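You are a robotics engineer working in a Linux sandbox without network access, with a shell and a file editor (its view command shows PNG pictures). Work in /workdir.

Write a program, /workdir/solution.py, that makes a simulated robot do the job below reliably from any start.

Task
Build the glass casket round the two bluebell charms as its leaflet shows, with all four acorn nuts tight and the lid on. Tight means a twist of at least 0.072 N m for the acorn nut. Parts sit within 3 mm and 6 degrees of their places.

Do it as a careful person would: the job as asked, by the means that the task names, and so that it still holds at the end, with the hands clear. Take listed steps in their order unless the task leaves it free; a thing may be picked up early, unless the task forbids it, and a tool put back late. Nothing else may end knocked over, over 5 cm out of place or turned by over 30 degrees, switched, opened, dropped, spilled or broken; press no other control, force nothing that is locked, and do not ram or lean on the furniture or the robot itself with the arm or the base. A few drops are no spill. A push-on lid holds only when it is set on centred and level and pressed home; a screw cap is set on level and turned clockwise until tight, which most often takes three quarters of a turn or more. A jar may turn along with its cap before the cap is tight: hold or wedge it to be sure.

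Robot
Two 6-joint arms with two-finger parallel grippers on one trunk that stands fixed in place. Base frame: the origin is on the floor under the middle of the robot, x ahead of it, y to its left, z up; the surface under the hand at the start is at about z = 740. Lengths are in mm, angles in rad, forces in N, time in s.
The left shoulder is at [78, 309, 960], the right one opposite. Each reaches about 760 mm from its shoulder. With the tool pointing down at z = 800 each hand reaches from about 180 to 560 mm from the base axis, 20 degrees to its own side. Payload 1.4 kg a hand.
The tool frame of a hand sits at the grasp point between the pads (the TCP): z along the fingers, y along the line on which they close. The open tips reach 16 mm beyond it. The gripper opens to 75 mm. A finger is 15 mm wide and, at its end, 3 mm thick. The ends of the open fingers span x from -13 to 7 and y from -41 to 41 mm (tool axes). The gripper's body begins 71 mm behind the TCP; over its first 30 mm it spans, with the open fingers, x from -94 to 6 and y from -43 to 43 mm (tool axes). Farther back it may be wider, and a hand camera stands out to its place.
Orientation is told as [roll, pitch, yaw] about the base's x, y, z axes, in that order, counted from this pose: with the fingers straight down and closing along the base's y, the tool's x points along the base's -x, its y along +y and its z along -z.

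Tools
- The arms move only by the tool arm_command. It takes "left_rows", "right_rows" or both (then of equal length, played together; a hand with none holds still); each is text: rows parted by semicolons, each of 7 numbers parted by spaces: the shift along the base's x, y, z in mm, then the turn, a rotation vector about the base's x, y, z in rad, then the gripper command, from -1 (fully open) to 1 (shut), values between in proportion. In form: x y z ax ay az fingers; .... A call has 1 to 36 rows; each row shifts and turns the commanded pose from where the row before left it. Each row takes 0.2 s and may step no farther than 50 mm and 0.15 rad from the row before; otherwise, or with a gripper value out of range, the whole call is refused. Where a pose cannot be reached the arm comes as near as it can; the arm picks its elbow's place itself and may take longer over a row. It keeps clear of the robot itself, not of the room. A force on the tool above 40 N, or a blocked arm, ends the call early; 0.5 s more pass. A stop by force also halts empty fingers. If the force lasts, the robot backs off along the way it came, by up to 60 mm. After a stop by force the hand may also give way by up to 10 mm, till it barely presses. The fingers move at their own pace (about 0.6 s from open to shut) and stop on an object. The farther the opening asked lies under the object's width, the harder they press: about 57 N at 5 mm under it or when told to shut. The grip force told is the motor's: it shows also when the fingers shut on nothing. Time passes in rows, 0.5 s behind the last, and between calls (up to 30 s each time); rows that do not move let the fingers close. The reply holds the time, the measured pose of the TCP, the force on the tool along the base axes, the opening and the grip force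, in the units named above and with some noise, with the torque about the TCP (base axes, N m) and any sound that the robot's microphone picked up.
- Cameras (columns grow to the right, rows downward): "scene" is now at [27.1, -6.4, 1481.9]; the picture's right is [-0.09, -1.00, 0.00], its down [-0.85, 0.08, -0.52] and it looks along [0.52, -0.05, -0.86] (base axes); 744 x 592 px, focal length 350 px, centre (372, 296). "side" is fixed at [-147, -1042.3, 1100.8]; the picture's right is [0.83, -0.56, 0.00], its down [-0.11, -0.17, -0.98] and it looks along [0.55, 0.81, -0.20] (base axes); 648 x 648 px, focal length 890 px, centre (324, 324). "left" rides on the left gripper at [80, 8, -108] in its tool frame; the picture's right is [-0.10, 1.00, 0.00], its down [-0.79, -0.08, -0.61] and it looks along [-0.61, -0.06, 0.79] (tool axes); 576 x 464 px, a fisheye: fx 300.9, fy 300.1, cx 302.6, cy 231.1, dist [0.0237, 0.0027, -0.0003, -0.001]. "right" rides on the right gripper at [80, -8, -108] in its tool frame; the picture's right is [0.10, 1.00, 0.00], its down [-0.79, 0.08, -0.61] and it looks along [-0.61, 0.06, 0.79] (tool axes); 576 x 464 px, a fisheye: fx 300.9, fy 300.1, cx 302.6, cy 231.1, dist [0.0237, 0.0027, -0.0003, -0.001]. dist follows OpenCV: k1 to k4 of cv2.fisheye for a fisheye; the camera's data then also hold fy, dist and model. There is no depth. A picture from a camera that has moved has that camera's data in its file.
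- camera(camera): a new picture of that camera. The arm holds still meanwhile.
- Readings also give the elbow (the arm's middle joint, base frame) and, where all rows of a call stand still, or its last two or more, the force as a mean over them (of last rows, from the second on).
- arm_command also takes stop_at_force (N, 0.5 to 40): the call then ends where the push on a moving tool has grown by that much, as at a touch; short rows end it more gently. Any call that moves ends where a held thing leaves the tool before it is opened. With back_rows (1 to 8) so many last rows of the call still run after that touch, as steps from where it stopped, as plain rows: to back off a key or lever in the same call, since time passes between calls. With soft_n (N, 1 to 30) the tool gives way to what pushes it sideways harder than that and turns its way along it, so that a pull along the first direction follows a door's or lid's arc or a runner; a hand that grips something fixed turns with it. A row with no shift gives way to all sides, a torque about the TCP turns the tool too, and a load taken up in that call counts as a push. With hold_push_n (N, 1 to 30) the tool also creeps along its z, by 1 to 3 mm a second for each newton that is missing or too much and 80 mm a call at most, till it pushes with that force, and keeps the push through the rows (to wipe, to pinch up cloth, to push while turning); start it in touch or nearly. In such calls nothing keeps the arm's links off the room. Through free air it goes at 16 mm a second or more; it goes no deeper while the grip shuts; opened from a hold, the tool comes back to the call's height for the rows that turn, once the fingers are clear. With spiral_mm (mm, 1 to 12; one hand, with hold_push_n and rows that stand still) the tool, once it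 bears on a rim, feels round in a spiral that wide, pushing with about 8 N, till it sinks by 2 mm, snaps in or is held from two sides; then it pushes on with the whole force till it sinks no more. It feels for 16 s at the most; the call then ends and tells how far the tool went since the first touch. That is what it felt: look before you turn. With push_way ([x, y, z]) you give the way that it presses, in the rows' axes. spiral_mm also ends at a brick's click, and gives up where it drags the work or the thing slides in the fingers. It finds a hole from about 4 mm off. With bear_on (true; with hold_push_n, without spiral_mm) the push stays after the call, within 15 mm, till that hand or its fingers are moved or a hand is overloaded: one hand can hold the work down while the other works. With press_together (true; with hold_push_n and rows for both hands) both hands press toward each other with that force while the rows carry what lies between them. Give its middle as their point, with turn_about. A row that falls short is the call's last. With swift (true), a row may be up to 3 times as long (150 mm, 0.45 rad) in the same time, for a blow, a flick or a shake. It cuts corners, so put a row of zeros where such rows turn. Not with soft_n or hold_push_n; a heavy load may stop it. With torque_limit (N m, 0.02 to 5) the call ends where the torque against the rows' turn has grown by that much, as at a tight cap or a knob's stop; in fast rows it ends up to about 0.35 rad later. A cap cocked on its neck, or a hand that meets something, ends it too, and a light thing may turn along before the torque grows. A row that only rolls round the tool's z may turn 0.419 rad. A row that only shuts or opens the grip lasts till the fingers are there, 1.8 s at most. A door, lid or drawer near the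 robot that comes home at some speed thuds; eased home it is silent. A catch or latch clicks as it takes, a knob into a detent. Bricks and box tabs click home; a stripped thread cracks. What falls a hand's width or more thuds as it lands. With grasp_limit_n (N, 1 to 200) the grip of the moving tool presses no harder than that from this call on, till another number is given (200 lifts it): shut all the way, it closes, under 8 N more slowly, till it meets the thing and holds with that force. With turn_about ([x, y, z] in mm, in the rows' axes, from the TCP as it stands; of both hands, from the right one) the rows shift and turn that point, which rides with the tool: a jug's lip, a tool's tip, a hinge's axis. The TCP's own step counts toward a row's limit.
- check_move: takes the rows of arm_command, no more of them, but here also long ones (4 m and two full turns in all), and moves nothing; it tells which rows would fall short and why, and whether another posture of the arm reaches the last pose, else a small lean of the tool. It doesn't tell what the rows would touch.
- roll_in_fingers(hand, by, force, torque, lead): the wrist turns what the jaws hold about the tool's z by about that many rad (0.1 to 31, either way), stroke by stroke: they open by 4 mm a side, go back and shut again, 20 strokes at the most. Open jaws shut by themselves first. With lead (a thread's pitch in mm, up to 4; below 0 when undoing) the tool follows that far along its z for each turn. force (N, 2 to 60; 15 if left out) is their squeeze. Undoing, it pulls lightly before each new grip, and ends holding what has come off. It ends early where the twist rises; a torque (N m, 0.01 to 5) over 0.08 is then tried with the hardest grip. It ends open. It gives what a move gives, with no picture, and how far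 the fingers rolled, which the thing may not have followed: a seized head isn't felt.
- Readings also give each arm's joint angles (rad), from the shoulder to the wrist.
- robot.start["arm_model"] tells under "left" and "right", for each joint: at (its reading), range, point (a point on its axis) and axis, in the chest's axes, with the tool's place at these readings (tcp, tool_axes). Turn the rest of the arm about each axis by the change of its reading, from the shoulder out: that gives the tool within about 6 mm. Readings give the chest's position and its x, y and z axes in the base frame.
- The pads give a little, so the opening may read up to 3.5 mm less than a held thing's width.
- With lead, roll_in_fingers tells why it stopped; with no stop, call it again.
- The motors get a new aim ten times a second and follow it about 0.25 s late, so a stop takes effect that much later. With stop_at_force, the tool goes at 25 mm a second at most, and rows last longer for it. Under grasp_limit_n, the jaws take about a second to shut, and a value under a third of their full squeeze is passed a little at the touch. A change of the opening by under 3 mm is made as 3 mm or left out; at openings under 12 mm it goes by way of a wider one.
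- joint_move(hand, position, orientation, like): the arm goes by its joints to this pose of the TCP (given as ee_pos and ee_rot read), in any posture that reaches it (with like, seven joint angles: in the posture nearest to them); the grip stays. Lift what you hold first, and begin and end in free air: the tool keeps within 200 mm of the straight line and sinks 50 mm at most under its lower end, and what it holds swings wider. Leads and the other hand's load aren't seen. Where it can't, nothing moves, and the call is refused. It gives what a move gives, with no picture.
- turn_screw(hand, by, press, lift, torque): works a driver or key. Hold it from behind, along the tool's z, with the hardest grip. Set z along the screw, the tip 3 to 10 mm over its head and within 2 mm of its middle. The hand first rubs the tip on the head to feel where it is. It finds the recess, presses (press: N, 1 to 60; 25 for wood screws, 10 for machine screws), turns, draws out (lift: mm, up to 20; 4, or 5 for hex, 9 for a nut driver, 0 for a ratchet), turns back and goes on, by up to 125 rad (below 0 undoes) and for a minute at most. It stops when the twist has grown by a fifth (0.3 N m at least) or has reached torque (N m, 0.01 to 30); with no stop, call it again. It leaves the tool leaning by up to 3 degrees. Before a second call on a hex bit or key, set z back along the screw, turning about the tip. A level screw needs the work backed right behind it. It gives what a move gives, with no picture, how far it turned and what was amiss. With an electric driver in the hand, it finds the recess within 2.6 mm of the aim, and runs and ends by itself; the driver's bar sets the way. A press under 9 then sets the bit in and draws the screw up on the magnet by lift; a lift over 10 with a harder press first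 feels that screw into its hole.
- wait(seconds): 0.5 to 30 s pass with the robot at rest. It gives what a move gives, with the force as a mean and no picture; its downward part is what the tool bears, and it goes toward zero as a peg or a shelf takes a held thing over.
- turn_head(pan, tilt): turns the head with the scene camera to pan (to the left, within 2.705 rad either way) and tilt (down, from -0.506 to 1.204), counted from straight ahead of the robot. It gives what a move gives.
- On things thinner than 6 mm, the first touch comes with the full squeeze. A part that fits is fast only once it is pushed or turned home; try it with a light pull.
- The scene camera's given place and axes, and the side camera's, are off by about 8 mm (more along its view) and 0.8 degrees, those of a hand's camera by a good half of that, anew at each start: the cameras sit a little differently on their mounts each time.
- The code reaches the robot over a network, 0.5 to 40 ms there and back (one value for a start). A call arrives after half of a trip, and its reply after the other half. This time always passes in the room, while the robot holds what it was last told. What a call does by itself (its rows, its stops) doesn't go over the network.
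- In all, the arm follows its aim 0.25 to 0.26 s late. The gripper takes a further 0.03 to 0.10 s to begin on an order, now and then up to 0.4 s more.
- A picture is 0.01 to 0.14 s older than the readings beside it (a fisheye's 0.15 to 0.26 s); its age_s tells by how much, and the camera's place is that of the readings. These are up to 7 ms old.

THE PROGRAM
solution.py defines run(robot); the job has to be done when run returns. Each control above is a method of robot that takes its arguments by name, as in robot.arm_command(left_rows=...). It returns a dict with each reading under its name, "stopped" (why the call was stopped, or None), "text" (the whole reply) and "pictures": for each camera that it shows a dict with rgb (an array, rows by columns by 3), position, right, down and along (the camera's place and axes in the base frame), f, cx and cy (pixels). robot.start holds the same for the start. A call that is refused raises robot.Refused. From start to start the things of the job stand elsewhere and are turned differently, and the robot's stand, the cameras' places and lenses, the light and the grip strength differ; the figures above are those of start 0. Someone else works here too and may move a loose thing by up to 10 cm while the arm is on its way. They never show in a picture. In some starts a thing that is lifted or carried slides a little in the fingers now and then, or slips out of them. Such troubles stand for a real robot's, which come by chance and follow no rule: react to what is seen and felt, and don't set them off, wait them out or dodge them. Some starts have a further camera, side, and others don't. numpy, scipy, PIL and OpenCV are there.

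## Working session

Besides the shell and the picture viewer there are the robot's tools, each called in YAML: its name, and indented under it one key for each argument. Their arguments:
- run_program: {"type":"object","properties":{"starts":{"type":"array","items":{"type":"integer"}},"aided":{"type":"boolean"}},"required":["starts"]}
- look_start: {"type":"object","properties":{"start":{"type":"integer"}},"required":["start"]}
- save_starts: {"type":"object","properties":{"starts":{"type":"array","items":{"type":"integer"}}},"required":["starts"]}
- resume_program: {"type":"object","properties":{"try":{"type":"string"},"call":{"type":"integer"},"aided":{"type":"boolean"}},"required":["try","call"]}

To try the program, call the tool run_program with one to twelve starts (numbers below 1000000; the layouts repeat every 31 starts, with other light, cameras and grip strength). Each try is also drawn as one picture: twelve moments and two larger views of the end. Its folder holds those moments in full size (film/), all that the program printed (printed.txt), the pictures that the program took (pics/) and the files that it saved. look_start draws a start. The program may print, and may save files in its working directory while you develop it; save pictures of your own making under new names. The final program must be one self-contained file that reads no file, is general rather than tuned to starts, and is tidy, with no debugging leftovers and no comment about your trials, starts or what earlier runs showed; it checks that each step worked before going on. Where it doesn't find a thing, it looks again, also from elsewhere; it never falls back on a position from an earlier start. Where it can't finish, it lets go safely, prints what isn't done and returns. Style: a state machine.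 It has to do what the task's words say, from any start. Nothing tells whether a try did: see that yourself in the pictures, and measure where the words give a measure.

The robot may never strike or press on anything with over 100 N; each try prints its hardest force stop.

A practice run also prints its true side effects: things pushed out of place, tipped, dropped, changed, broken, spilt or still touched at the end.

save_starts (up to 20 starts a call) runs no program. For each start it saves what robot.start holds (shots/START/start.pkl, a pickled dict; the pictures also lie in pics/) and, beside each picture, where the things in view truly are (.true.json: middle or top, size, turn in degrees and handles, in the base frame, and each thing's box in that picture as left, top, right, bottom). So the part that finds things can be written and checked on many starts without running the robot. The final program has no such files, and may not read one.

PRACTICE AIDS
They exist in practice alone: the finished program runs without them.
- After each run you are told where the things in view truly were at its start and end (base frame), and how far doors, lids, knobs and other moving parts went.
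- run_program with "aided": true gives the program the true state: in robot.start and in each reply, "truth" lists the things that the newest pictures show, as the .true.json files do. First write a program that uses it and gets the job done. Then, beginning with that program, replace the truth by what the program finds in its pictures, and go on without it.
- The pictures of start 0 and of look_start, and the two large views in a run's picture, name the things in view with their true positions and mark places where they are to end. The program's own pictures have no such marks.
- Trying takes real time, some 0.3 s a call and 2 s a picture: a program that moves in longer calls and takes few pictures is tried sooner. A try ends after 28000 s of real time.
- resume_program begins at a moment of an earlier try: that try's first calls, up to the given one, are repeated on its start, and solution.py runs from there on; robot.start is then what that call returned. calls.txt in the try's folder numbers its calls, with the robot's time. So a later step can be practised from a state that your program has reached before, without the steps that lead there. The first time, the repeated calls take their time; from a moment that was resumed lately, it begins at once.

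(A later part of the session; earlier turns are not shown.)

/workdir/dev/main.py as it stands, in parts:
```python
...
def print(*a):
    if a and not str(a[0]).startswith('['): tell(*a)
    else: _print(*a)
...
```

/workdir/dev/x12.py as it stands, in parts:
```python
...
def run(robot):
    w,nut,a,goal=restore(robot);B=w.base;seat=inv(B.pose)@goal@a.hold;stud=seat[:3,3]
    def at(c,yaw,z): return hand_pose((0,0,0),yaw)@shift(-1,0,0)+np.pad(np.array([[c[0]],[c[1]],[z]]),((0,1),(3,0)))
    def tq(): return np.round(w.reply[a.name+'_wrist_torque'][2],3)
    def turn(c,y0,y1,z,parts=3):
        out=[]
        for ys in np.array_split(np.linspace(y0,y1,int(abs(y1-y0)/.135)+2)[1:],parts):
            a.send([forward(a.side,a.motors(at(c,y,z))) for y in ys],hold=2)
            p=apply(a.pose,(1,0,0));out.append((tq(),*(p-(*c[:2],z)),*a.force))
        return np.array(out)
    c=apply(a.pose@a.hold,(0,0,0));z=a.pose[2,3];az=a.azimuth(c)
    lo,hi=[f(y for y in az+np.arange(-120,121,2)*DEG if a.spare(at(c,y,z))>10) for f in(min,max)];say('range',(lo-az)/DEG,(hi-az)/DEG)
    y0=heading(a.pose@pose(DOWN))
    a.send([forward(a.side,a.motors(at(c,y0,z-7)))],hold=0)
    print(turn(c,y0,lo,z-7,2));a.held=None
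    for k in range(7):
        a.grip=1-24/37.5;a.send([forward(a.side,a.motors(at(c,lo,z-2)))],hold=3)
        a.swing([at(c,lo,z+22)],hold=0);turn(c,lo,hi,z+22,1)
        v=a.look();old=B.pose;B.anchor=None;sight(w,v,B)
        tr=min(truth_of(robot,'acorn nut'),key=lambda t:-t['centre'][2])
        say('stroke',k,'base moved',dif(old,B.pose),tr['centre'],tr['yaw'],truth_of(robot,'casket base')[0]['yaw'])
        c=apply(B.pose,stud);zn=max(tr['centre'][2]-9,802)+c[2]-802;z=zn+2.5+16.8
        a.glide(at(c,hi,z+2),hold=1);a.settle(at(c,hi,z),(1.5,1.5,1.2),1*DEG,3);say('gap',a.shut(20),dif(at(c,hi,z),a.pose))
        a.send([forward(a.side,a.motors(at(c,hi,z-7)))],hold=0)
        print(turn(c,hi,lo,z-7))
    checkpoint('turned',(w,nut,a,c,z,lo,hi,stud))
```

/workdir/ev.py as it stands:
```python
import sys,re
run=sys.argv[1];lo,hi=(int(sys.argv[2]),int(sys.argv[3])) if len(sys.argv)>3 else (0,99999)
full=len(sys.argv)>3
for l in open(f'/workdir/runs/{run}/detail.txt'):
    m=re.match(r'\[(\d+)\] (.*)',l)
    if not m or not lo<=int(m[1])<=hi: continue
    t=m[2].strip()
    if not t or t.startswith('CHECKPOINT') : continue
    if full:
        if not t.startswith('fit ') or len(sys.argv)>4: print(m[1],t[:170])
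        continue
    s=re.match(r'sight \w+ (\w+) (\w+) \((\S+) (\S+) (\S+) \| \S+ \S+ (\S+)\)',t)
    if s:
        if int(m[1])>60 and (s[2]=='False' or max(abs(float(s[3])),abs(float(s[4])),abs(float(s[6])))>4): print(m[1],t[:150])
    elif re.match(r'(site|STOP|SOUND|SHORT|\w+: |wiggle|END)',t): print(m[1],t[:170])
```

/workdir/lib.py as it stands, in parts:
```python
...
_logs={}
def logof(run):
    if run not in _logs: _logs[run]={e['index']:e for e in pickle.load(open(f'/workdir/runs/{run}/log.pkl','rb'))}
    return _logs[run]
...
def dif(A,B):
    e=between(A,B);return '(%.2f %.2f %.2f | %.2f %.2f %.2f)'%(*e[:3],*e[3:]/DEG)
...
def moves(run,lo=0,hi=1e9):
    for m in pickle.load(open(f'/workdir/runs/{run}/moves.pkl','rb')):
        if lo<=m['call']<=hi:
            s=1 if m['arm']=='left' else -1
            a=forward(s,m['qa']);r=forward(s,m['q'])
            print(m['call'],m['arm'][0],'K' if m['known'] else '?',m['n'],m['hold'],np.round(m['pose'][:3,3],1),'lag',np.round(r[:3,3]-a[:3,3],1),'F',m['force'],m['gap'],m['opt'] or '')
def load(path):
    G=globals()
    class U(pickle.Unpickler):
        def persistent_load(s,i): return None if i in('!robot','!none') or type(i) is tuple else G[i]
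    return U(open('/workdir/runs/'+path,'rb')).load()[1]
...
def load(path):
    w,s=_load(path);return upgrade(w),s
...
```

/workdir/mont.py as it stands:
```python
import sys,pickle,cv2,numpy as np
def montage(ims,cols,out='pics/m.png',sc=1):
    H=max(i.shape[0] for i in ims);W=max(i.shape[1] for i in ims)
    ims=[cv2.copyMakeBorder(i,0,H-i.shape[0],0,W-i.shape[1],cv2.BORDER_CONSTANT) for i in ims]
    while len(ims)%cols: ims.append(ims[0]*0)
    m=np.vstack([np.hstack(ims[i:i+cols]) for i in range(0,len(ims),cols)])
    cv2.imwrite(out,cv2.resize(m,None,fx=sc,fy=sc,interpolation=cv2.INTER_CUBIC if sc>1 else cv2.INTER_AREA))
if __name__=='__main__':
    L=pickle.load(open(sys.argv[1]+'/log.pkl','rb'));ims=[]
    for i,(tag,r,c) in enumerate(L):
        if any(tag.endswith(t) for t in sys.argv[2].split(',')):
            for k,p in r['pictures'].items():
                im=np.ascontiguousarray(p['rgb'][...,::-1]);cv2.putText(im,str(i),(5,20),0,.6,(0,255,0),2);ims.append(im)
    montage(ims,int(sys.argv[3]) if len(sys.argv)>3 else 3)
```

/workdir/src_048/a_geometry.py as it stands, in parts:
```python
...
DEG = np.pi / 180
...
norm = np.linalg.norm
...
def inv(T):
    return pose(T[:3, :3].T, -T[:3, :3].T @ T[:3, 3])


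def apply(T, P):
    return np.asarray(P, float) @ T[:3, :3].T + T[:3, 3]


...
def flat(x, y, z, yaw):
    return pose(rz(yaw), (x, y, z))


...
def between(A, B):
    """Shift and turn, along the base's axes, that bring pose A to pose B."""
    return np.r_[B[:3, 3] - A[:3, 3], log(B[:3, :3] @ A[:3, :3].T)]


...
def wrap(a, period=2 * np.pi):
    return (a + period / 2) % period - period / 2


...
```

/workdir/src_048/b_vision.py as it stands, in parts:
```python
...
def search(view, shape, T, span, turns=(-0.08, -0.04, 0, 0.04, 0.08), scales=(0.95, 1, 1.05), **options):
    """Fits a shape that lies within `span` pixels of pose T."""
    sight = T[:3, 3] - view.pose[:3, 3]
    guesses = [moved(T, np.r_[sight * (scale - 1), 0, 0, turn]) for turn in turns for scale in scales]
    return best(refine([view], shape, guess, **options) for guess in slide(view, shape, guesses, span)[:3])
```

```bash
cd /workdir && export OMP_NUM_THREADS=1; grep -h "take nut" runs/048_*/detail.txt | awk '{print $8}' | sort -n | awk '{a[NR]=$1} END{for(i=1;i<=20;i++) printf "%s ", a[int(NR*i/20)]; print NR}'; cat > ch.py <<'EOF'
from lib import *
import lib
def track(r):
    L=logof(r);last=None
    for i,e in L.items():
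        tr=e['truth'];b=[t for t in tr if t['name']=='casket base'];cs=[t for t in tr if t['name']=='bluebell charm']
        if not b: continue
        B=flat(*b[0]['centre'][:2],740,b[0]['yaw']*DEG);out=[]
        for c in cs:
            p=apply(inv(B),c['centre'])
            if abs(p[0])<50 and abs(p[1])<30 and p[2]<29: out.append((round(p[0]),round(p[1]),round(p[2]),round(wrap((c['yaw']-b[0]['yaw'])*DEG,np.pi)/DEG),c.get('tilt')))
        out.sort()
        if out and (last is None or len(out)>len(last) or len(out)==len(last) and np.abs(np.array(out)-np.array(last)).max()>1): print('  ',i,out);last=out
    lib._logs.clear()
for r in sys.argv[1:]:
    print(r);track(r)
EOF
python3 ch.py $(ls runs | grep 048_ | grep -v 158)
```

```text
0.36 0.36 0.36 0.36 0.36 0.36 1.15 2.84 4.34 6.44 7.47 8.0 8.52 10.24 12.88 14.2 17.5 19.77 32.19 65.92 119
048_start155
   223 [(27, -9, 27, 1, 0)]
   298 [(-25, -9, 27, 0, 0), (27, -9, 27, 1, 0)]
   667 [(-26, -7, 27, 0, 0), (26, -7, 27, 2, 0)]
   868 [(-26, -6, 27, 1, 0), (26, -7, 27, 4, 0)]
   960 [(-26, -6, 27, 0, 0), (26, -8, 27, 2, 0)]
   1820 [(-27, -8, 27, 0, 0), (26, -7, 27, 3, 0)]
048_start157
   218 [(-27, 10, 27, 1, 0)]
   232 [(-25, 11, 27, 5, 0)]
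   245 [(-27, 8, 28, 0, 1)]
   373 [(-27, 8, 27, 0, 0), (25, 8, 27, -2, 0)]
   699 [(-27, 9, 27, 1, 0), (25, 10, 27, 1, 0)]
   840 [(-26, 7, 27, 5, 0), (28, 8, 27, -3, 0)]
048_start159
   243 [(-26, 10, 27, 0, 0)]
   282 [(-26, 10, 27, 0, 0), (28, 9, 27, -1, 0)]
048_start161
   225 [(-26, 8, 27, 1, 0)]
   264 [(-26, 8, 27, 1, 0), (27, 8, 28, 1, 7)]
   299 [(-25, 8, 27, 1, 0), (27, 9, 27, 1, 0)]
   679 [(-24, 10, 27, -3, 0), (29, 10, 27, -7, 0)]
   966 [(-24, 9, 27, -1, 0), (29, 9, 27, -5, 0)]
048_start163
   228 [(-27, -8, 27, 0, 0)]
   312 [(-27, -8, 27, 0, 0), (27, -8, 27, -2, 0)]
   811 [(-27, -9, 27, 0, 0), (26, -10, 27, -2, 0)]
   903 [(-26, -7, 27, -2, 0), (27, -9, 27, -3, 0)]
   1056 [(-25, -9, 27, 0, 0), (27, -8, 27, -4, 0)]
   1291 [(-23, -9, 27, 0, 0), (28, -8, 27, -4, 0)]
   1800 [(-24, -10, 27, -1, 0), (27, -10, 27, -4, 0)]
048_start164
   218 [(-26, -8, 27, 1, 0)]
   253 [(-26, -8, 27, 1, 0), (27, -10, 27, 0, 0)]
   551 [(-27, -8, 27, 0, 0), (25, -10, 27, -1, 0)]
   709 [(-25, -10, 27, 2, 0), (26, -9, 27, 0, 0)]
   928 [(-25, -8, 27, 1, 0), (26, -9, 27, -1, 0)]
   1039 [(-28, -9, 27, -2, 0), (25, -10, 27, -3, 0)]
   1409 [(-28, -11, 27, -1, 0), (25, -10, 27, -2, 0)]
   1774 [(-28, -9, 27, -2, 0), (24, -10, 27, -3, 0)]
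048_start165
   214 [(27, 8, 28, -1, 5)]
   252 [(27, 9, 27, 0, 0)]
   378 [(-25, 8, 28, 0, 5), (27, 9, 27, 0, 0)]
   408 [(-26, 9, 27, 0, 0), (27, 9, 27, 0, 0)]
   867 [(-27, 9, 27, 0, 0), (25, 9, 27, 0, 0)]
   1055 [(-25, 10, 27, -2, 0), (26, 8, 27, -2, 0)]
   1327 [(-26, 10, 27, 0, 0), (26, 8, 27, -1, 0)]
   1897 [(-25, 10, 27, -2, 0), (26, 8, 27, -2, 0)]
048_start166
   188 [(26, -9, 27, 0, 0)]
   222 [(-26, -10, 27, 0, 0), (26, -9, 27, 0, 0)]
   545 [(-28, -10, 27, 3, 0), (25, -7, 27, 4, 0)]
   895 [(-22, -8, 27, 14, 0), (27, -7, 27, 2, 0)]
   1723 [(-23, -7, 27, 13, 0), (26, -9, 27, 1, 0)]
048_start177
   210 [(26, 9, 27, 0, 0)]
   305 [(-27, 9, 27, 0, 0), (26, 9, 27, 0, 0)]
   361 [(-25, 9, 27, -1, 0), (26, 8, 27, -1, 0)]
   511 [(-27, 9, 27, 0, 0), (26, 10, 27, 0, 0)]
   741 [(-26, 7, 27, 4, 0), (25, 8, 27, 2, 0)]
048_start179
   245 [(25, 8, 27, 1, 0)]
   325 [(-28, 8, 28, -2, 5), (25, 8, 27, 1, 0)]
   374 [(-27, 9, 27, 0, 0), (25, 8, 27, 1, 0)]
   991 [(-24, 9, 27, 2, 0), (28, 8, 27, 2, 0)]
   1113 [(-23, 10, 27, 0, 0), (29, 9, 27, 0, 0)]
   1158 [(-24, 10, 27, 0, 0), (28, 7, 27, 0, 0)]
   1168 [(-23, 9, 27, 0, 0), (29, 9, 27, 0, 0)]
   1268 [(-23, 9, 27, 0, 0), (28, 7, 27, 0, 0)]
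   1319 [(-25, 10, 27, 0, 0), (28, 8, 27, 0, 0)]
   1370 [(-23, 9, 27, 0, 0), (28, 8, 27, 0, 0)]
   1535 [(-25, 10, 27, 0, 0), (28, 8, 27, 0, 0)]
   1626 [(-23, 9, 27, -1, 0), (28, 8, 27, 0, 0)]
   1876 [(-25, 10, 27, 0, 0), (28, 8, 27, 0, 0)]
048_start185
   229 [(25, -9, 27, 0, 0)]
   346 [(-26, -8, 27, 0, 0), (25, -9, 27, 1, 0)]
   967 [(-25, -7, 27, 0, 0), (27, -10, 27, 0, 0)]
   1201 [(-25, -9, 27, 1, 0), (27, -10, 27, 1, 0)]
   1921 [(-25, -7, 27, 1, 0), (26, -9, 27, 0, 0)]
```

```bash
cd /workdir && export OMP_NUM_THREADS=1; cat > ch.py <<'EOF'
from lib import *
import lib,re
def track(r):
    L=logof(r);last=None;D=[(int(l[1:l.index(']')]),l.strip()) for l in open(f'runs/{r}/detail.txt') if l.startswith('[')]
    for i,e in L.items():
        tr=e['truth'];b=[t for t in tr if t['name']=='casket base'];cs=[t for t in tr if t['name']=='bluebell charm']
        if not b: continue
        B=flat(*b[0]['centre'][:2],740,b[0]['yaw']*DEG);out=[]
        for c in cs:
            p=apply(inv(B),c['centre'])
            if abs(p[0])<50 and abs(p[1])<30 and p[2]<27.5: out.append((round(p[0]),round(p[1]),round(wrap((c['yaw']-b[0]['yaw'])*DEG,np.pi)/DEG)))
        out.sort()
        if len(out)<2: continue
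        if last is not None and (np.abs(np.array(out)-np.array(last[1]))>=(3,3,2)).any():
            print('  ',last[0],'->',i,last[1],out,'base moved',dif(last[2],B)[:12],round(between(last[2],B)[5]/DEG))
            for c,l in D:
                if last[0]<c<=i and not re.search('sight|fit |CHECK|miss \[|offset',l): print('        ',l[:150])
        last=(i,out,B)
    lib._logs.clear()
for r in sys.argv[1:]:
    print(r);track(r)
EOF
python3 ch.py $(ls runs | grep 048_ | grep -v 158)
```

```text
048_start155
   659 -> 667 [(-25, -9, 0), (27, -10, 1)] [(-26, -7, 0), (26, -7, 2)] base moved (0.00 0.00 0 0
         [664]    on stud 3.18 (-0.02 0.17 3.18 | -0.39 0.04 -0.14)
         [667]    started [ 0.41 -0.36  2.67] True
048_start157
   691 -> 699 [(-26, 8, -1), (26, 8, -2)] [(-27, 9, 1), (25, 10, 1)] base moved (0.00 -1.00  -1
         [696]    on stud 4.07 (-0.34 -0.62 4.07 | 0.16 -0.15 -0.24)
         [699]    started [-0.61 -0.83  1.98] True
   832 -> 840 [(-27, 9, 1), (25, 9, 0)] [(-26, 7, 5), (28, 8, -3)] base moved (-1.00 -1.00 1
         [837]    on stud 3.51 (-0.06 -0.76 3.51 | 0.04 0.16 -0.20)
         [840]    started [ 0.07 -1.1   2.08] True
048_start159
048_start161
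   669 -> 679 [(-25, 8, 0), (28, 8, 0)] [(-24, 10, -3), (29, 10, -7)] base moved (0.00 0.00 0 0
         [676]    on stud 3.04 (-1.07 0.85 3.04 | 0.04 0.01 -0.30)
         [679]    started [-0.5  -0.31  2.73] True
   822 -> 831 [(-24, 10, -4), (29, 10, -8)] [(-24, 10, -2), (29, 10, -6)] base moved (1.00 0.00 0 0
         [828]    on stud 2.85 (0.57 0.21 2.85 | 0.19 -0.42 -0.30)
         [831]    started [-0.79  0.04  3.97] True
048_start163
   896 -> 903 [(-27, -9, 0), (27, -10, -2)] [(-26, -7, -2), (27, -9, -3)] base moved (0.00 0.00 0 -1
         [900]    on stud 3.09 (0.39 0.30 3.09 | 0.09 -0.32 0.23)
         [903]    started [-0.17 -0.01  2.24] True
   1048 -> 1056 [(-26, -8, -3), (27, -9, -4)] [(-25, -9, 0), (27, -8, -4)] base moved (-3.00 1.00  0
         [1053]    on stud 3.97 (0.89 -0.57 3.97 | -0.24 -0.16 0.11)
         [1056]    started [-0.15  0.91  3.84] True
048_start164
   542 -> 551 [(-26, -8, 1), (26, -9, 1)] [(-27, -8, 0), (25, -10, -1)] base moved (0.00 0.00 0 0
         [548]    on stud 3.1 (-0.30 -0.39 3.10 | 0.14 -0.12 -0.43)
         [551]    started [0.2  0.5  2.47] True
   701 -> 709 [(-27, -7, 0), (26, -9, -1)] [(-25, -10, 2), (26, -9, 0)] base moved (-6.00 -4.00 -4
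         [706]    on stud 4.26 (-0.30 -0.39 4.26 | -0.01 -0.38 -0.22)
         [709]    started [-2.3  -6.85  5.5 ] False
   1029 -> 1039 [(-25, -8, 0), (27, -10, -1)] [(-28, -9, -2), (25, -10, -3)] base moved (2.00 0.00 0 1
         [1036]    on stud 2.47 (0.58 -0.11 2.47 | -0.44 -0.39 -0.12)
         [1039]    started [0.32 0.19 1.91] True
048_start165
048_start166
   534 -> 545 [(-26, -10, -1), (26, -9, -1)] [(-28, -10, 3), (25, -7, 4)] base moved (1.00 0.00 0 0
   884 -> 895 [(-27, -10, 4), (25, -7, 5)] [(-22, -8, 14), (27, -7, 2)] base moved (-2.00 2.00  1
048_start177
   732 -> 741 [(-26, 9, 0), (27, 9, 0)] [(-26, 7, 4), (25, 8, 2)] base moved (0.00 0.00 0 0
         [738]    on stud 4.05 (0.86 -0.89 4.05 | -0.35 -0.34 -0.47)
         [741]    started [ 0.49 -0.01  3.18] True
048_start179
   982 -> 991 [(-26, 9, 0), (26, 7, 1)] [(-24, 9, 2), (28, 8, 2)] base moved (-1.00 2.00  0
         [988]    on stud 3.5 (-0.75 1.99 3.50 | 0.23 0.36 0.11)
         [991]    started [-2.05 -0.22  0.94] True
   1102 -> 1113 [(-25, 9, 2), (27, 8, 1)] [(-23, 10, 0), (29, 9, 0)] base moved (0.00 0.00 0 0
048_start185/workdir/ch.py:17: SyntaxWarning: invalid escape sequence '\['
  if last[0]<c<=i and not re.search('sight|fit |CHECK|miss \[|offset',l): print('        ',l[:150])
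```

```bash
cd /workdir && export OMP_NUM_THREADS=1; python3 ev.py 048_start166 868 925 | cut -c1-150; python3 - <<'EOF'
from lib import *
r='048_start166'
moves(r,876,915)
L=logof(r)
for i in [k for k in L if 870<k<925]:
    print(i,[(t['name'][:8],t['centre'],t['yaw'],t.get('tilt')) for t in L[i]['truth'] if ('nut' in t['name'] and t['centre'][2]>813) or 'base' in t['name']])
print(L[895]['truth'][0])
EOF
sed -n 884,900p runs/048_start166/calls.txt | cut -c1-200
```

```text
868 study l nut 0.85 (391.5 158.1 740.0 yaw 0.0 slant 0.0) [390. 156.]
868 take nut left tilt 0 cost 0.36 (391.5 158.1 740.0 yaw 0.0 slant 0.0) -> (409.3 78.1 801.5 yaw 80.1 slant 0.0)
870 confirm nut 0.58 [-0.12 -1.09  0.01]
870 refit nut 0.92 (-0.49 -1.00 0.00 | 0.00 -0.01 0.00)
877 touch -0.74 (-0.06 -0.01 -0.74 | 0.02 0.32 0.16)
880 gripped nut 0.41 18 (0.29 -0.01 0.00 | -0.00 -0.01 -0.03)
884 sight left base True (-0.20 -1.41 0.42 | 0.00 0.00 0.18) 33 33
884 miss [ -1.8   -2.48 -18.86] [-0.04  0.48  0.29]
895 sight left base True (-1.13 1.71 0.30 | 0.00 0.00 -0.21) 33 33
895 miss [-2.18  2.7  -2.69] [ 0.27  0.28 -0.16]
899 sight left base True (0.36 0.33 -0.08 | 0.00 0.00 0.13) 33 33
899 miss [0.14 0.   0.16] [-0.1  -0.13  0.05]
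904 on stud 3.76 (0.19 0.10 3.76 | 0.02 -0.02 -0.25)
907 started [-0.03 -0.06  3.69] True
909 STATE fit_nuts 1522 1552.7
912 sight left base True (0.28 -0.39 0.49 | 0.00 0.00 -0.60) None 34
917 stroke 0.03 11.8 [-0.2  0.   4.2]
923 sight left base True (0.21 -0.11 -0.10 | 0.00 0.00 0.17) None 35
876 l K 1 1 [392.3 156.9 756.2] lag [0.1 4.2 5.4] F [-1.7  0.7  4. ] 26.3 
877 l K 1 1 [392.4 157.  756.1] lag [0.2 4.3 7.8] F [-2.   0.6  4.7] 26.3 
878 l K 0 2 [392.7 156.6 756.1] lag [0.5 3.8 7.8] F [-1.4  1.7  3.3] 11.6 {'grasp_limit_n': 30}
879 l K 0 1 [392.7 156.6 756.1] lag [0.5 3.8 7.8] F [-1.9  1.4  3.9] 11.6 
881 l K 8 1 [392.7 156.5 785.8] lag [ 0.6  3.9 -5.3] F [ 0.   0.2 -1.7] 11.6 
883 l K 27 2 [410.9  80.6 846. ] lag [1.  0.4 3.3] F [0.1 0.1 0.8] 11.6 
885 l K 7 1 [410.1  79.  828. ] lag [1.9 1.1 3.2] F [0.6 0.5 0.2] 11.6 
886 l K 1 1 [409.7  79.2 826.6] lag [2.4 2.  2.7] F [ 0.2  0.3 -0.1] 11.6 
887 l K 1 1 [409.   77.6 825.2] lag [2.2 1.3 1.3] F [-0.5  0.7 -0.3] 11.6 
888 l K 1 1 [407.9  78.8 823.8] lag [ 0.8  1.8 -2. ] F [ 0.7  0.9 -1.2] 11.6 
889 l K 1 1 [407.4  79.  823.7] lag [-0.9  2.7 -5.4] F [-1.1 -0.3 -2.3] 11.6 
890 l K 1 1 [407.2  79.3 824.5] lag [-2.5  4.6 -8. ] F [-0.9  0.7 -1.6] 11.6 
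891 l K 1 1 [410.   75.8 830.1] lag [-1.3  2.4 -5. ] F [ 0.5 -0.5 -1.5] 11.6 
892 l K 1 1 [409.4  76.6 830.5] lag [-1.   0.6 -1.6] F [ 0.7 -0.7 -0.5] 11.6 
893 l K 1 1 [410.3  77.3 830. ] lag [ 0.  -0.6  1.3] F [ 0.3 -0.1 -0.5] 11.6 
894 l K 0 1 [410.3  77.3 830.1] lag [ 0.  -0.6  1.4] F [-0.7  0.4  0.9] 11.6 
896 l K 1 1 [407.6  79.5 827.3] lag [-0.5 -0.7  1.3] F [0.9 0.  0.5] 11.6 
897 l K 1 1 [408.4  80.2 827.4] lag [-0.4 -0.4  1.4] F [ 2.2 -3.   0.4] 11.6 
898 l K 0 1 [408.4  80.3 827.2] lag [-0.5 -0.4  1.2] F [-0.3 -0.7  0.4] 11.6 
900 l K 1 1 [409.   79.8 826. ] lag [ 0.1 -0.8  2.5] F [ 0.  -0.3  1. ] 11.6 
901 l K 1 1 [408.4  80.1 824.2] lag [ 0.1 -0.9  3.2] F [ 0.1 -0.6 -0.1] 11.6 
902 l K 1 1 [408.7  80.4 822.9] lag [ 0.2 -1.   4.4] F [-1.   0.1  0.8] 11.6 
903 l K 1 1 [408.7  80.2 822.7] lag [ 0.3 -0.9  6.7] F [-0.7  1.   3.3] 11.6 
904 l K 1 1 [408.7  80.4 822.7] lag [ 0.3 -0.7  9.2] F [ 0.7 -0.6  5.1] 11.6 
905 l K 31 2 [408.   79.3 822. ] lag [0.6 0.8 6.3] F [ 0.5 -0.8  3.1] 11.6 
906 l K 0 1 [408.   79.3 822. ] lag [0.6 0.8 6.3] F [-0.6 -0.5  2.6] 11.6 
908 l K 1 3 [408.1  79.6 821.2] lag [0.4 1.  1.3] F [ 0.1 -0.1  0.6] 26.5 
909 l K 1 0 [406.5  80.1 841.8] lag [-1.3  1.4 -4.2] F [-2.3  2.5  0.1] 26.5 
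911 l K 40 2 [408.5  79.2 848.5] lag [0.7 0.1 2.6] F [0.2 0.1 0.7] 26.5 
913 l K 2 1 [409.1  79.4 826.7] lag [ 0.3 -0.2  3. ] F [0.3 0.1 0. ] 26.5 
914 l K 1 1 [408.6  79.7 824. ] lag [-0.1  0.2  2.8] F [-1.3  0.4  0.6] 26.5 
915 l K 1 0 [408.5  79.7 824.2] lag [-0.2  0.3  0.2] F [-0.1 -1.3 -0.5] 26.5 
880 [('casket b', [373.0, 19.0, 773.0], -90.0, 0)]
884 [('casket b', [373.0, 19.0, 773.0], -90.0, 0), ('acorn nu', [410.0, 79.0, 838.0], -77.0, 0)]
895 [('casket b', [371.0, 21.0, 773.0], -89.0, 0), ('acorn nu', [409.0, 76.0, 822.0], -77.0, 1)]
899 [('casket b', [371.0, 21.0, 773.0], -89.0, 0), ('acorn nu', [407.0, 79.0, 819.0], -77.0, 0)]
907 [('casket b', [372.0, 21.0, 773.0], -89.0, 0), ('acorn nu', [407.0, 79.0, 815.0], 59.0, 0)]
912 [('casket b', [372.0, 21.0, 773.0], -89.0, 0), ('acorn nu', [407.0, 79.0, 815.0], 59.0, 0)]
923 [('casket b', [372.0, 21.0, 773.0], -89.0, 0), ('acorn nu', [408.0, 79.0, 814.0], -166.0, 0)]
{'name': 'casket base', 'centre': [371.0, 21.0, 773.0], 'size': [130.0, 90.0, 67.0], 'yaw': -89.0, 'tilt': 0, 'foot_top_z': [740.0, 807.0]}
884 1522.5 s camera
885 1525.3 s arm_command
886 1526.2 s arm_command
887 1527.2 s arm_command
888 1528.1 s arm_command
889 1529.0 s arm_command
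890 1529.9 s arm_command
891 1530.8 s arm_command
892 1531.8 s arm_command
893 1532.7 s arm_command
894 1533.4 s arm_command
895 1533.4 s camera
896 1535.1 s arm_command
897 1536.0 s arm_command
898 1536.7 s arm_command
899 1536.7 s camera
900 1538.3 s arm_command
```

```bash
cd /workdir && export OMP_NUM_THREADS=1; cat > jolt.py <<'EOF'
from lib import *
import lib,re
def charms(e):
    tr=e['truth'];b=[t for t in tr if t['name']=='casket base'];cs=[t for t in tr if t['name']=='bluebell charm']
    if not b: return None
    B=flat(*b[0]['centre'][:2],740,b[0]['yaw']*DEG);out=[]
    for c in cs:
        p=apply(inv(B),c['centre'])
        if abs(p[0])<50 and abs(p[1])<30 and p[2]<27.5: out.append((p[0],p[1],wrap((c['yaw']-b[0]['yaw'])*DEG,np.pi)/DEG))
    return (np.array(sorted(out)),B) if len(out)==2 else None
for r in sys.argv[1:]:
    L=logof(r);D=[(int(l[1:l.index(']')]),l.strip()) for l in open(f'runs/{r}/detail.txt') if l.startswith('[')]
    M={m['call']:m for m in pickle.load(open(f'runs/{r}/moves.pkl','rb'))}
    for k,(c,l) in enumerate(D):
        if 'on stud' in l:
            c0,miss=next((a,b) for a,b in D[k::-1] if ' miss [' in b);c1,st=next((a,b) for a,b in D[k:] if 'started' in b)
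            A,B=charms(L[c0]),charms(L[c1])
            if A is None or B is None: continue
            d=B[0]-A[0]
            path=np.array([M[i]['pose'][:3,3] for i in range(c0+1,c1) if i in M])-L[c0]['tool'][:3,3]
            print(r[-3:],c,M[c]['arm'][0],'JOLT %.0f %.1f'%(abs(d[:,2]).max(),norm(d[:,:2],axis=1).max()),re.sub(r'\s+',' ',miss.split('miss')[1]),'|',l.split('on stud')[1],'| hand',np.round(path[-4:-1,:2].ravel(),1),'base',dif(A[1],B[1])[1:11])
    lib._logs.clear()
EOF
python3 jolt.py $(ls runs | grep 048_ | grep -v 158) 046_start154 | sort -k5,5nr -k6,6nr | cut -c1-210
```

```text
161 676 l JOLT 7 2.2  [0.39 0.11 0.34] [ 0.05 -0.22 -0.06] |  3.04 (-1.07 0.85 3.04 | 0.04 0.01 -0.30) | hand [-0.8  0.9 -0.7  0.9  0.4  1.8] base 0.00 0.00 
157 837 r JOLT 4 3.5  [-0.45 0.16 0.7 ] [ 0.01 0.14 -0.07] |  3.51 (-0.06 -0.76 3.51 | 0.04 0.16 -0.20) | hand [-0.5 -0.5 -0.5 -0.5 -1.4  0.3] base -1.00 -1.0
177 738 r JOLT 4 2.2  [-0.06 0.42 1.46] [-0.1 -0.02 0.22] |  4.05 (0.86 -0.89 4.05 | -0.35 -0.34 -0.47) | hand [ 1.  -0.6  0.8 -0.4  0.2 -0.6] base 0.00 0.00 
157 696 r JOLT 3 2.7  [ 0.06 -0.5 0.05] [-0.02 0.05 0.04] |  4.07 (-0.34 -0.62 4.07 | 0.16 -0.15 -0.24) | hand [-0.3 -1.1 -0.3 -1.1  0.8 -2.9] base 0.00 -1.00
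163 1053 l JOLT 3 1.4  [-0.13 -0.12 0.96] [-0. -0.1 -0.15] |  3.97 (0.89 -0.57 3.97 | -0.24 -0.16 0.11) | hand [ 0.6 -0.7  0.7 -0.7 -2.8  1.4] base -3.00 1.00
164 1036 l JOLT 2 3.2  [0.15 0.01 0.11] [0.13 0.21 0.35] |  2.47 (0.58 -0.11 2.47 | -0.44 -0.39 -0.12) | hand [ 0.9 -0.   0.8 -0.1 -0.2 -1.6] base 2.00 0.00 
164 706 r JOLT 2 3.2  [0.17 0.06 1.35] [0.16 0.1 0.05] |  4.26 (-0.30 -0.39 4.26 | -0.01 -0.38 -0.22) | hand [ -0.   -0.4  -0.1  -0.4  -9.4 -10.3] base -6.00 -4.0
179 988 l JOLT 2 2.2  [-0.34 0.04 1.35] [ 0.04 0.06 -0.03] |  3.5 (-0.75 1.99 3.50 | 0.23 0.36 0.11) | hand [-1.3  2.  -1.2  1.9 -3.7 -0.6] base -1.00 2.00
163 900 l JOLT 2 1.9  [-0.09 0.14 0.77] [-0.1 0.09 -0.07] |  3.09 (0.39 0.30 3.09 | 0.09 -0.32 0.23) | hand [ 0.2  0.5  0.3  0.5 -0.   0.6] base 0.00 0.00 
164 548 r JOLT 2 1.4  [0.09 0.47 0.11] [-0.04 -0.02 0.16] |  3.1 (-0.30 -0.39 3.10 | 0.14 -0.12 -0.43) | hand [-0.2 -0.  -0.2  0.1  1.  -1.4] base 0.00 0.00 
161 828 r JOLT 2 0.0  [ 0.33 0.26 -0.12] [-0.02 0.1 0.23] |  2.85 (0.57 0.21 2.85 | 0.19 -0.42 -0.30) | hand [ 1.   0.5  0.9  0.5  4.4 -3.1] base 1.00 0.00 
155 664 r JOLT 1 3.2  [0.33 0.33 0.02] [ 0.24 -0.09 0.02] |  3.18 (-0.02 0.17 3.18 | -0.39 0.04 -0.14) | hand [ 0.2  0.4  0.3  0.4  1.8 -1.4] base 0.00 0.00 
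166 743 r JOLT 1 1.7  [-0.02 -0.24 -1.79] [ 0.16 -0.09 0.1 ] |  3.62 (-0.31 -0.65 3.62 | -0.15 0.09 -0.16) | hand [-0.5 -1.  -0.3 -1.   1.3 -3.1] base -1.00 0.00
166 1073 l JOLT 1 1.4  [ 0.07 -0.14 1.09] [ 0.08 -0.09 0.03] |  3.55 (0.01 0.11 3.55 | -0.22 -0.15 0.05) | hand [ 0.1 -0.1  0.1 -0.1 -0.  -0.1] base 0.00 0.00 
177 879 r JOLT 1 1.4  [-0. 0.33 -0.74] [ 0.12 -0.02 0.06] |  3.35 (0.59 0.04 3.35 | -0.01 -0.20 -0.44) | hand [0.5 0.2 0.6 0.3 0.6 0.7] base 1.00 0.00 
185 1198 l JOLT 1 1.4  [ 0.18 -0.11 1.48] [-0.11 -0.1 0.14] |  3.23 (-0.11 -0.14 3.23 | -0.04 0.03 -0.32) | hand [-0.  -0.2  0.  -0.2 -1.8 -3.1] base 0.00 1.00 
177 1081 l JOLT 1 1.3  [-1.5 0.34 0.19] [-0.21 -0.15 -0.1 ] |  5.18 (-0.22 -0.33 5.18 | -0.23 -0.25 0.02) | hand [-1.8  0.3 -1.8  0.1  1.7 -1.7] base 1.00 2.00 
161 963 l JOLT 1 1.2  [-0.09 -0.01 0.14] [ 0.03 0. -0.04] |  3.84 (0.91 -0.46 3.84 | -0.36 -0.16 0.12) | hand [ 0.8 -0.4  0.8 -0.5 -5.1  0. ] base -2.00 3.00
179 1139 l JOLT 1 1.2  [-0.09 0.06 -0.48] [ 0.02 -0.01 -0.17] |  4.23 (0.82 -0.25 4.23 | -0.22 -0.34 0.23) | hand [ 0.6 -0.2  0.7 -0.2 -1.3 -1.3] base 1.00 -1.00
155 957 l JOLT 1 1.0  [-0.2 -0.41 0.62] [-0. 0.04 -0.15] |  3.34 (0.66 -0.19 3.34 | -0.25 -0.35 0.10) | hand [ 0.6 -0.6  0.6 -0.6 -0.1 -0.7] base 0.00 0.00 
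164 743 r JOLT 1 1.0  [ 0.11 -0.09 -0.33] [ 0.12 -0.03 -0.12] |  3.76 (0.39 0.51 3.76 | 0.20 -0.38 -0.09) | hand [ 0.4  0.5  0.5  0.4  1.4 -1.7] base 0.00 -1.00
164 877 l JOLT 1 1.0  [-0.37 0.14 0.89] [ 0.1 0.15 -0.03] |  3.65 (0.61 0.01 3.65 | -0.05 -0.39 0.08) | hand [ 0.  -0.1  0.4  0.1 -0.8 -1.5] base 1.00 0.00 
165 986 l JOLT 1 1.0  [-0.09 -0.09 0.23] [0.15 0.08 0.14] |  3.76 (0.47 -0.41 3.76 | -0.26 -0.10 -0.31) | hand [ 0.3 -0.4  0.4 -0.5 -0.1 -2. ] base 1.00 0.00 
166 569 r JOLT 1 1.0  [ 0.24 -0.15 -0.56] [ 0.23 -0.05 -0.03] |  4.23 (-0.15 0.00 4.23 | 0.03 -0.08 -0.02) | hand [ 0.1 -0.2  0.1 -0.2  0.7 -1.6] base 0.00 0.00 
179 818 r JOLT 1 1.0  [-0.33 -0.27 0.23] [0.12 0.16 0.02] |  3.06 (-0.23 -0.24 3.06 | -0.15 -0.20 0.01) | hand [-0.6 -0.6 -0.5 -0.6  1.1 -3.4] base 0.00 0.00 
163 792 r JOLT 1 0.5  [-0.44 -0.24 -0.24] [-0.04 0. 0.01] |  3.17 (0.15 -0.23 3.17 | 0.22 -0.15 -0.13) | hand [-0.5 -0.2 -0.3 -0.4  0.8 -1.8] base 0.00 0.00 
185 1066 l JOLT 1 0.0  [-0.15 0.52 -0.36] [0.03 0.18 0.1 ] |  3.14 (-0.56 -0.04 3.14 | -0.26 -0.39 -0.26) | hand [-0.7  0.4 -0.7  0.5 -1.4 -1. ] base 0.00 0.00 
179 664 r JOLT 0 1.4  [-0.09 -0.26 -0.01] [-0.06 0.14 -0.19] |  3.53 (-0.19 -0.05 3.53 | 0.19 -0.27 0.11) | hand [-0.2 -0.4 -0.2 -0.3 -0.1 -0.6] base 1.00 1.00 
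155 1090 l JOLT 0 1.0  [-0.11 0.15 0.57] [-0.05 -0. 0.27] |  3.58 (0.45 -0.17 3.58 | -0.04 -0.32 -0.30) | hand [ 0.3  0.   0.3 -0.  -0.3  0.5] base 0.00 0.00 
155 817 r JOLT 0 1.0  [0.08 0.43 0.39] [-0.03 -0.24 0.2 ] |  2.82 (0.17 -0.12 2.82 | 0.09 -0.16 -0.34) | hand [ 0.2  0.2  0.2  0.3  0.7 -0.8] base 0.00 0.00 
159 1096 l JOLT 0 1.0  [0.06 0.09 1.34] [-0.21 -0.17 -0.17] |  3.35 (0.91 -0.49 3.35 | 0.05 -0.20 0.24) | hand [ 0.9 -0.3  0.9 -0.3 -0.2 -1.3] base 0.00 -1.00
159 677 r JOLT 0 1.0  [-0.1 0.11 -0.54] [-0.09 -0.04 -0.06] |  2.33 (-0.43 -0.50 2.33 | 0.41 -0.18 0.06) | hand [-0.5 -0.4 -0.5 -0.4  0.7 -2.1] base 0.00 -1.00
159 952 l JOLT 0 1.0  [ 0.09 -0.21 0.06] [0.02 0.02 0.01] |  3.53 (-0.07 -0.69 3.53 | -0.14 -0.33 -0.18) | hand [-0.1 -0.9 -0.1 -0.9  0.8  0.2] base 1.00 0.00 
165 1112 r JOLT 0 1.0  [-0.09 -0.09 0.47] [-0.07 -0.08 -0.15] |  3.14 (-0.21 0.04 3.14 | 0.03 0.03 0.13) | hand [-0.4 -0.  -0.3 -0.   0.9 -2.2] base 0.00 0.00 
165 1267 l JOLT 0 1.0  [-0.39 0.05 -0.87] [-0.07 -0.08 0. ] |  2.97 (0.04 0.15 2.97 | -0.08 -0.12 -0.09) | hand [-0.2  0.4 -0.4  0.2 -0.4  0.3] base 0.00 1.00 
166 904 l JOLT 0 1.0  [0.14 0. 0.16] [-0.1 -0.13 0.05] |  3.76 (0.19 0.10 3.76 | 0.02 -0.02 -0.25) | hand [ 0.3 -0.1  0.3  0.1 -0.4 -1. ] base 1.00 0.00 
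185 895 r JOLT 0 1.0  [ 0.41 -0.24 0.43] [-0.05 -0.01 -0.06] |  2.59 (-0.23 -0.12 2.59 | 0.06 0.01 0.05) | hand [ 0.2 -0.3  0.2 -0.3  0.9 -1.3] base 0.00 0.00 
159 805 r JOLT 0 0.0  [ 0.45 -0.17 1.19] [ 0.17 -0.01 -0.25] |  2.79 (-0.69 0.29 2.79 | -0.11 -0.18 0.32) | hand [-0.2  0.1 -0.3  0.1  1.9 -4. ] base 0.00 0.00 
161 1125 r JOLT 0 0.0  [ 0. -0.6 0.42] [-0.17 0.09 -0.02] |  3.68 (-0.41 -0.19 3.68 | 0.13 -0.06 -0.03) | hand [-0.3 -0.7 -0.4 -0.7  0.1 -0.7] base 0.00 0.00 
163 629 r JOLT 0 0.0  [ 0.02 -0.25 -0.9 ] [-0.06 -0.17 -0.27] |  3.15 (0.10 0.02 3.15 | 0.30 -0.18 0.19) | hand [ 0.1 -0.2  0.1 -0.2  0.5 -0.9] base 0.00 0.00 
165 817 r JOLT 0 0.0  [ 0.23 -0.26 1.47] [-0.07 -0.12 0.13] |  3.14 (-0.05 0.26 3.14 | 0.14 0.15 -0.19) | hand [ 0.2  0.   0.1  0.   0.2 -0.2] base 0.00 0.00 
185 737 r JOLT 0 0.0  [0.23 0.13 0.72] [-0.12 -0.01 -0.17] |  3.25 (-0.22 -0.16 3.25 | -0.10 0.08 -0.17) | hand [ 0.3  0.   0.1 -0.  -0.  -0. ] base 0.00 0.00 
```

```bash
cd /workdir && sed -n 1,250p src/d_arm.py
```

```text
# ---------------------------------------------------------------- one arm

# An arm's errors: joint zeros, give under gravity and play (shoulder turn, two wrist joints); the tool's seat; the arm's stand.
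JOINTS, SEAT, STAND = slice(0, 13), slice(13, 19), slice(19, 25)
ERROR_UNITS = np.r_[[DEG] * 13, np.repeat([1, DEG, 1, DEG], 3)]
ERROR_SPREAD = ERROR_UNITS * np.r_[0.5, 0.3, 0.4, 2.5, 2, 2, 0.03, 0.06, 0.15, 0.25, 0.04, 0.05, 0.06,
                                   0.5, 0.5, 0.5, 0.15, 0.15, 0.15, 1.2, 1.2, 0.8, 0.2, 0.35, 0.05]
PLAY = 0.15 * DEG


def typical_errors(side):
    return ERROR_UNITS * np.r_[0, 0.4, 0.4, 0, 0, 0, 0.06, 0.04, 0.48, 0.34, -0.12, 0.05, 0.14,
                               -0.25, 0, -0.15, 0.18, -0.3, 0, 0, 0, 0.7, 0.2 * side, -0.78, 0]


def error_basis(side, q, slack):
    """Matrix that turns the error parameters into link angles minus motor angles."""
    torque = gravity_torques(side, q)
    basis = np.c_[np.eye(6), np.diag(torque - (0, 10, 4.8, 0, 0, 0))[:, 1:5], np.zeros((6, 3))]
    basis[0, 10] = slack
    basis[3, 11], basis[4, 12] = np.tanh(torque[3:5] / 0.04)
    return basis


class Arm:
    """Moves a hand to true poses. `aim` is the commanded pose in the motors' own reckoning."""

    def __init__(self, rig, name):
        self.rig, self.name, self.side = rig, name, 1 if name == "left" else -1
        self.errors = typical_errors(self.side)
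        # The readings give the right place in the middle of the arm's range, whatever the joints' zeros.
        self.middle = np.array([400.0, 300 * self.side, 950])
        _, points, axes = chain(self.side, inverse(self.side, hand_pose(self.middle, 0))[0])
        self.trim = np.cross(axes, points - self.middle).T
        self.mount = nominal_mount(self.side)
        self.q, self.slack, self.grip = None, 0.0, -1.0
        self.note(rig.robot.start)
        self.aim, self.aim_known, self.rows_played = self.reading, False, 0

    def note(self, reply):
        roll, pitch, yaw = reply[self.name + "_ee_rot"]
        self.reading = pose(rz(yaw) @ ry(pitch) @ rx(roll) @ DOWN, reply[self.name + "_ee_pos"])
        q = inverse(self.side, self.reading)[0]
        if self.q is not None:
            self.slack = np.clip(self.slack + (q[0] - self.q[0]) / PLAY, -1, 1)
        self.q, self.gap = q, reply[self.name + "_finger_gap"]
        self.force = np.array(reply[self.name + "_force"])

    @property
    def stand(self):
        return shift(*(self.middle + self.trim @ self.errors[:6])) @ twist(self.errors[STAND]) @ shift(*-self.middle)

    def links(self, q, slack=0.0):
        return q + error_basis(self.side, q, slack) @ self.errors[JOINTS]

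    def true(self, q, slack=0.0):
        return self.stand @ forward(self.side, self.links(q, slack)) @ twist(self.errors[SEAT])

    def solve(self, T):
        """The links' angles at a true pose, and the reach that is left."""
        return inverse(self.side, inv(self.stand) @ T)

    @property
    def pose(self):
        return self.true(self.q, self.slack)

    def motors(self, T):
        links = self.solve(T @ inv(twist(self.errors[SEAT])))[0]
        q = links - self.errors[:6]
        return q + links - self.links(q)

    def spare(self, T):
        """Reach to spare at a pose, in mm; it is negative, too, near the end of a joint's range."""
        links, reach = self.solve(T)
        q = links - self.errors[:6]
        room = min((q - JOINT_LOW).min(), (JOINT_HIGH - q).min()) - 0.06
        extension = norm(FOREARM) * np.cos(q[2] - np.arctan2(FOREARM[2], FOREARM[0]))
        motor_reach = UPPER_ARM + norm(FOREARM) - np.sqrt(UPPER_ARM ** 2 + FOREARM @ FOREARM + 2 * UPPER_ARM * extension)
        return min(reach, motor_reach, 1000 * room)

    def azimuth(self, p):
        d = np.asarray(p)[:2] - shoulder(self.side)[:2]
        return np.arctan2(d[1], d[0])

    def distance(self, p):
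        return norm(np.asarray(p)[:2] - shoulder(self.side)[:2])

    def rows(self, aims, hold):
        steps = [between(a, b) for a, b in zip([self.aim] + aims, aims)] + [np.zeros(6)] * hold
        return [" ".join("%.5f" % v for v in (*step, self.grip)) for step in steps]

    def send(self, aims, hold=2, **options):
        """Plays a row for each aim. Returns why the robot stopped early, or None."""
        rows = self.rows(aims, hold)
        self.aim, self.rows_played = ([self.aim] + aims)[-1], self.rows_played + len(aims)
        for i in range(0, len(rows), 36):
            reply = self.rig.call("arm_command", **{self.name + "_rows": ";".join(rows[i:i + 36])}, **options)
            if reply["stopped"]:
                break
        if reply["stopped"]:
            self.lose_aim()
        return reply["stopped"]

    def lose_aim(self):
        self.aim, self.aim_known = self.reading, False

    def regain_aim(self):
        """In free air, sets the commanded pose to a known one: it is lost at a stop, and drifts a little with each row."""
        if self.aim_known and self.rows_played < 150:
            return
        aim = self.aim if self.aim_known else self.reading
        R = aim[:3, :3] @ DOWN
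        angles = [np.arctan2(R[2, 1], R[2, 2]), -np.arcsin(R[2, 0]), np.arctan2(R[1, 0], R[0, 0])]
        try:
            self.rig.call("joint_move", hand=self.name, position=aim[:3, 3].tolist(),
                          orientation=[float(a) for a in angles], like=np.insert(self.q, 2, 0).tolist())
            self.aim, self.aim_known = aim, True
        except self.rig.robot.Refused:
            self.aim = aim
        self.rows_played = 0

    def swing_aims(self, goals, pace):
        aims, q0 = [], inverse(self.side, self.aim)[0]
        for goal in goals:
            q1 = self.motors(goal)
            way = [forward(self.side, q0 + (q1 - q0) * u) for u in np.linspace(0, 1, 7)]
            steps = np.array([between(a, b) for a, b in zip(way, way[1:])]) * 6
            length = max(norm(steps[:, :3], axis=1).max(), norm(steps[:, 3:], axis=1).max() * 290)
            aims += [forward(self.side, q0 + (q1 - q0) * u) for u in eased(length, pace)]
            q0 = q1
        return aims

    def swing(self, goals, pace=36.0, hold=2):
        """Goes through the poses by the joints."""
        stopped = self.send(self.swing_aims(goals, pace), hold)
        lag = between(self.aim, self.reading)
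        if norm(lag[:3]) > 11 or norm(lag[3:]) > 2.5 * DEG:
            self.lose_aim()
        return stopped

    def barred(self, goals):
        """Whether the robot would stop a swing short, to keep its arms apart."""
        aims = self.swing_aims(goals, 36)
        rows = self.rows(aims[::-1 - len(aims) // 36][::-1], 0)
        return bool(rows) and "would meet" in self.rig.robot.check_move(**{self.name + "_rows": ";".join(rows)})["text"]

    def glide(self, goal, pace=12.0, hold=2, start=None, **options):
        """Moves the aim along a straight line by as much as lies between `start` (the hand) and the goal."""
        start = self.pose if start is None else start
        step = between(start, goal)
        first, aims = forward(self.side, self.motors(start)), []
        for u in eased(max(norm(step[:3]), norm(step[3:]) * 200), pace):
            there = forward(self.side, self.motors(moved(start, step * u)))
            aims.append(pose(there[:3, :3] @ first[:3, :3].T @ self.aim[:3, :3],
                             self.aim[:3, 3] + there[:3, 3] - first[:3, 3]))
        return self.send(aims, hold, **options)

    def nudge(self, move, **options):
        return self.glide(shift(*move) @ self.pose, **options)

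    def rise(self, height, pace=10.0):
        """Lifts the hand straight up, as far as the arm reaches."""
        goal = shift(z=height) @ self.pose
        while goal[2, 3] > self.pose[2, 3] + 8 and self.spare(goal) < min(0, self.spare(self.pose)):
            goal = shift(z=-3) @ goal
        for _ in range(3):
            if goal[2, 3] - self.pose[2, 3] < 3:
                break
            self.glide(shift(z=max(self.push, -5) + 5) @ goal, pace, hold=1)

    def settle(self, goal, within=(1.0, 1.0, 2.0), turn=0.6 * DEG, tries=6):
        """Corrects the hand's place until it is within the bounds, unless something holds it back."""
        for _ in range(tries):
            now = self.pose
            miss = goal[:3, 3] - now[:3, 3]
            if (abs(miss) < within).all() and norm(log(goal[:3, :3] @ now[:3, :3].T)) < turn:
                return True
            move, lead = miss * (abs(miss) > 0.5 * np.array(within)), self.aim[:3, 3] - self.reading[:3, 3]
            resisted = move[2] < 0 and self.push > 11 or lead[:2] @ unit(move[:2]) > 13
            if resisted or self.glide(pose(goal[:3, :3], now[:3, 3] + move), hold=1):
                break
        return False

    def open_to(self, gap):
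        self.grip = float(np.clip(1 - gap / 37.5, -1, 1))
        self.send([], hold=2)

    @property
    def push(self):
        """How far the aim lies below the hand: some mm in free air, and about 1 more for each newton."""
        return self.reading[2, 3] - self.aim[2, 3]

    def relax(self, push=0.0):
        if self.aim_known and self.push > push + 1:
            self.send([shift(z=self.push - push) @ self.aim], hold=0)

    def shut(self, force):
        self.grip = 1.0
        for _ in range(3):
            if not self.send([], hold=2, grasp_limit_n=force):
                break
        return self.gap

    def look(self):
        view = View(self.rig.robot.camera(camera=self.name)["pictures"][self.name])
        view.arm, view.q, view.slack, view.gap = self, self.q, self.slack, self.gap
        view.pose = self.pose @ self.mount
        for solid in gripper_solids(self.gap):
            view.hide(apply(inv(self.mount), solid))
        if self.gap > 70:
            self.open_view = copy.copy(view)
        return view

    def find_mount(self, views):
        """Finds the camera's true seat from the open fingers in its pictures."""
        shape, nominal = open_gripper_shape(self.side), nominal_mount(self.side)
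        spread, bare = (6, 6, 6, 0.01, 0.01, 0.01), [View(view.picture) for view in views]
        for view in bare:
            view.pose = nominal
        guesses = [shift(*nominal[:3, 2] * z) for z in range(-15, 16, 3)]
        seat = best(refine([view], shape, guess, spread, prior=np.eye(4))
                    for view in bare[:3] for guess in slide(view, shape, guesses, 20)[:3])
        seat = refine(bare, shape, seat.pose, spread, 3, np.eye(4))
        self.mount = inv(seat.pose) @ nominal
        return seat.score


def eased(length, pace):
    """Fractions of a way, in steps no longer than `pace`, with a gentle start and end."""
    count = int(np.ceil(length / pace + 1e-9))
    if count < 3:
        return np.arange(1, count + 1) / count
    steps = np.r_[0.4, np.ones(count), 0.6, 0.25]
    return np.cumsum(steps) / steps.sum()


# ---------------------------------------------------------------- both arms and their calibration

class Rig:
    """The robot. Sightings of parts that rest on the table tell how far its arms are from their readings."""

    def __init__(self, robot):
        self.robot, self.scene = robot, Scene()
        self.arms = [Hand(self, "left"), Hand(self, "right")]
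        self.left, self.right = self.arms
        self.anchors, self.levels, self.sightings, self.calibrated = [], [], [], False
        self.covariance = np.diag(np.tile(ERROR_SPREAD, 2) ** 2)
```

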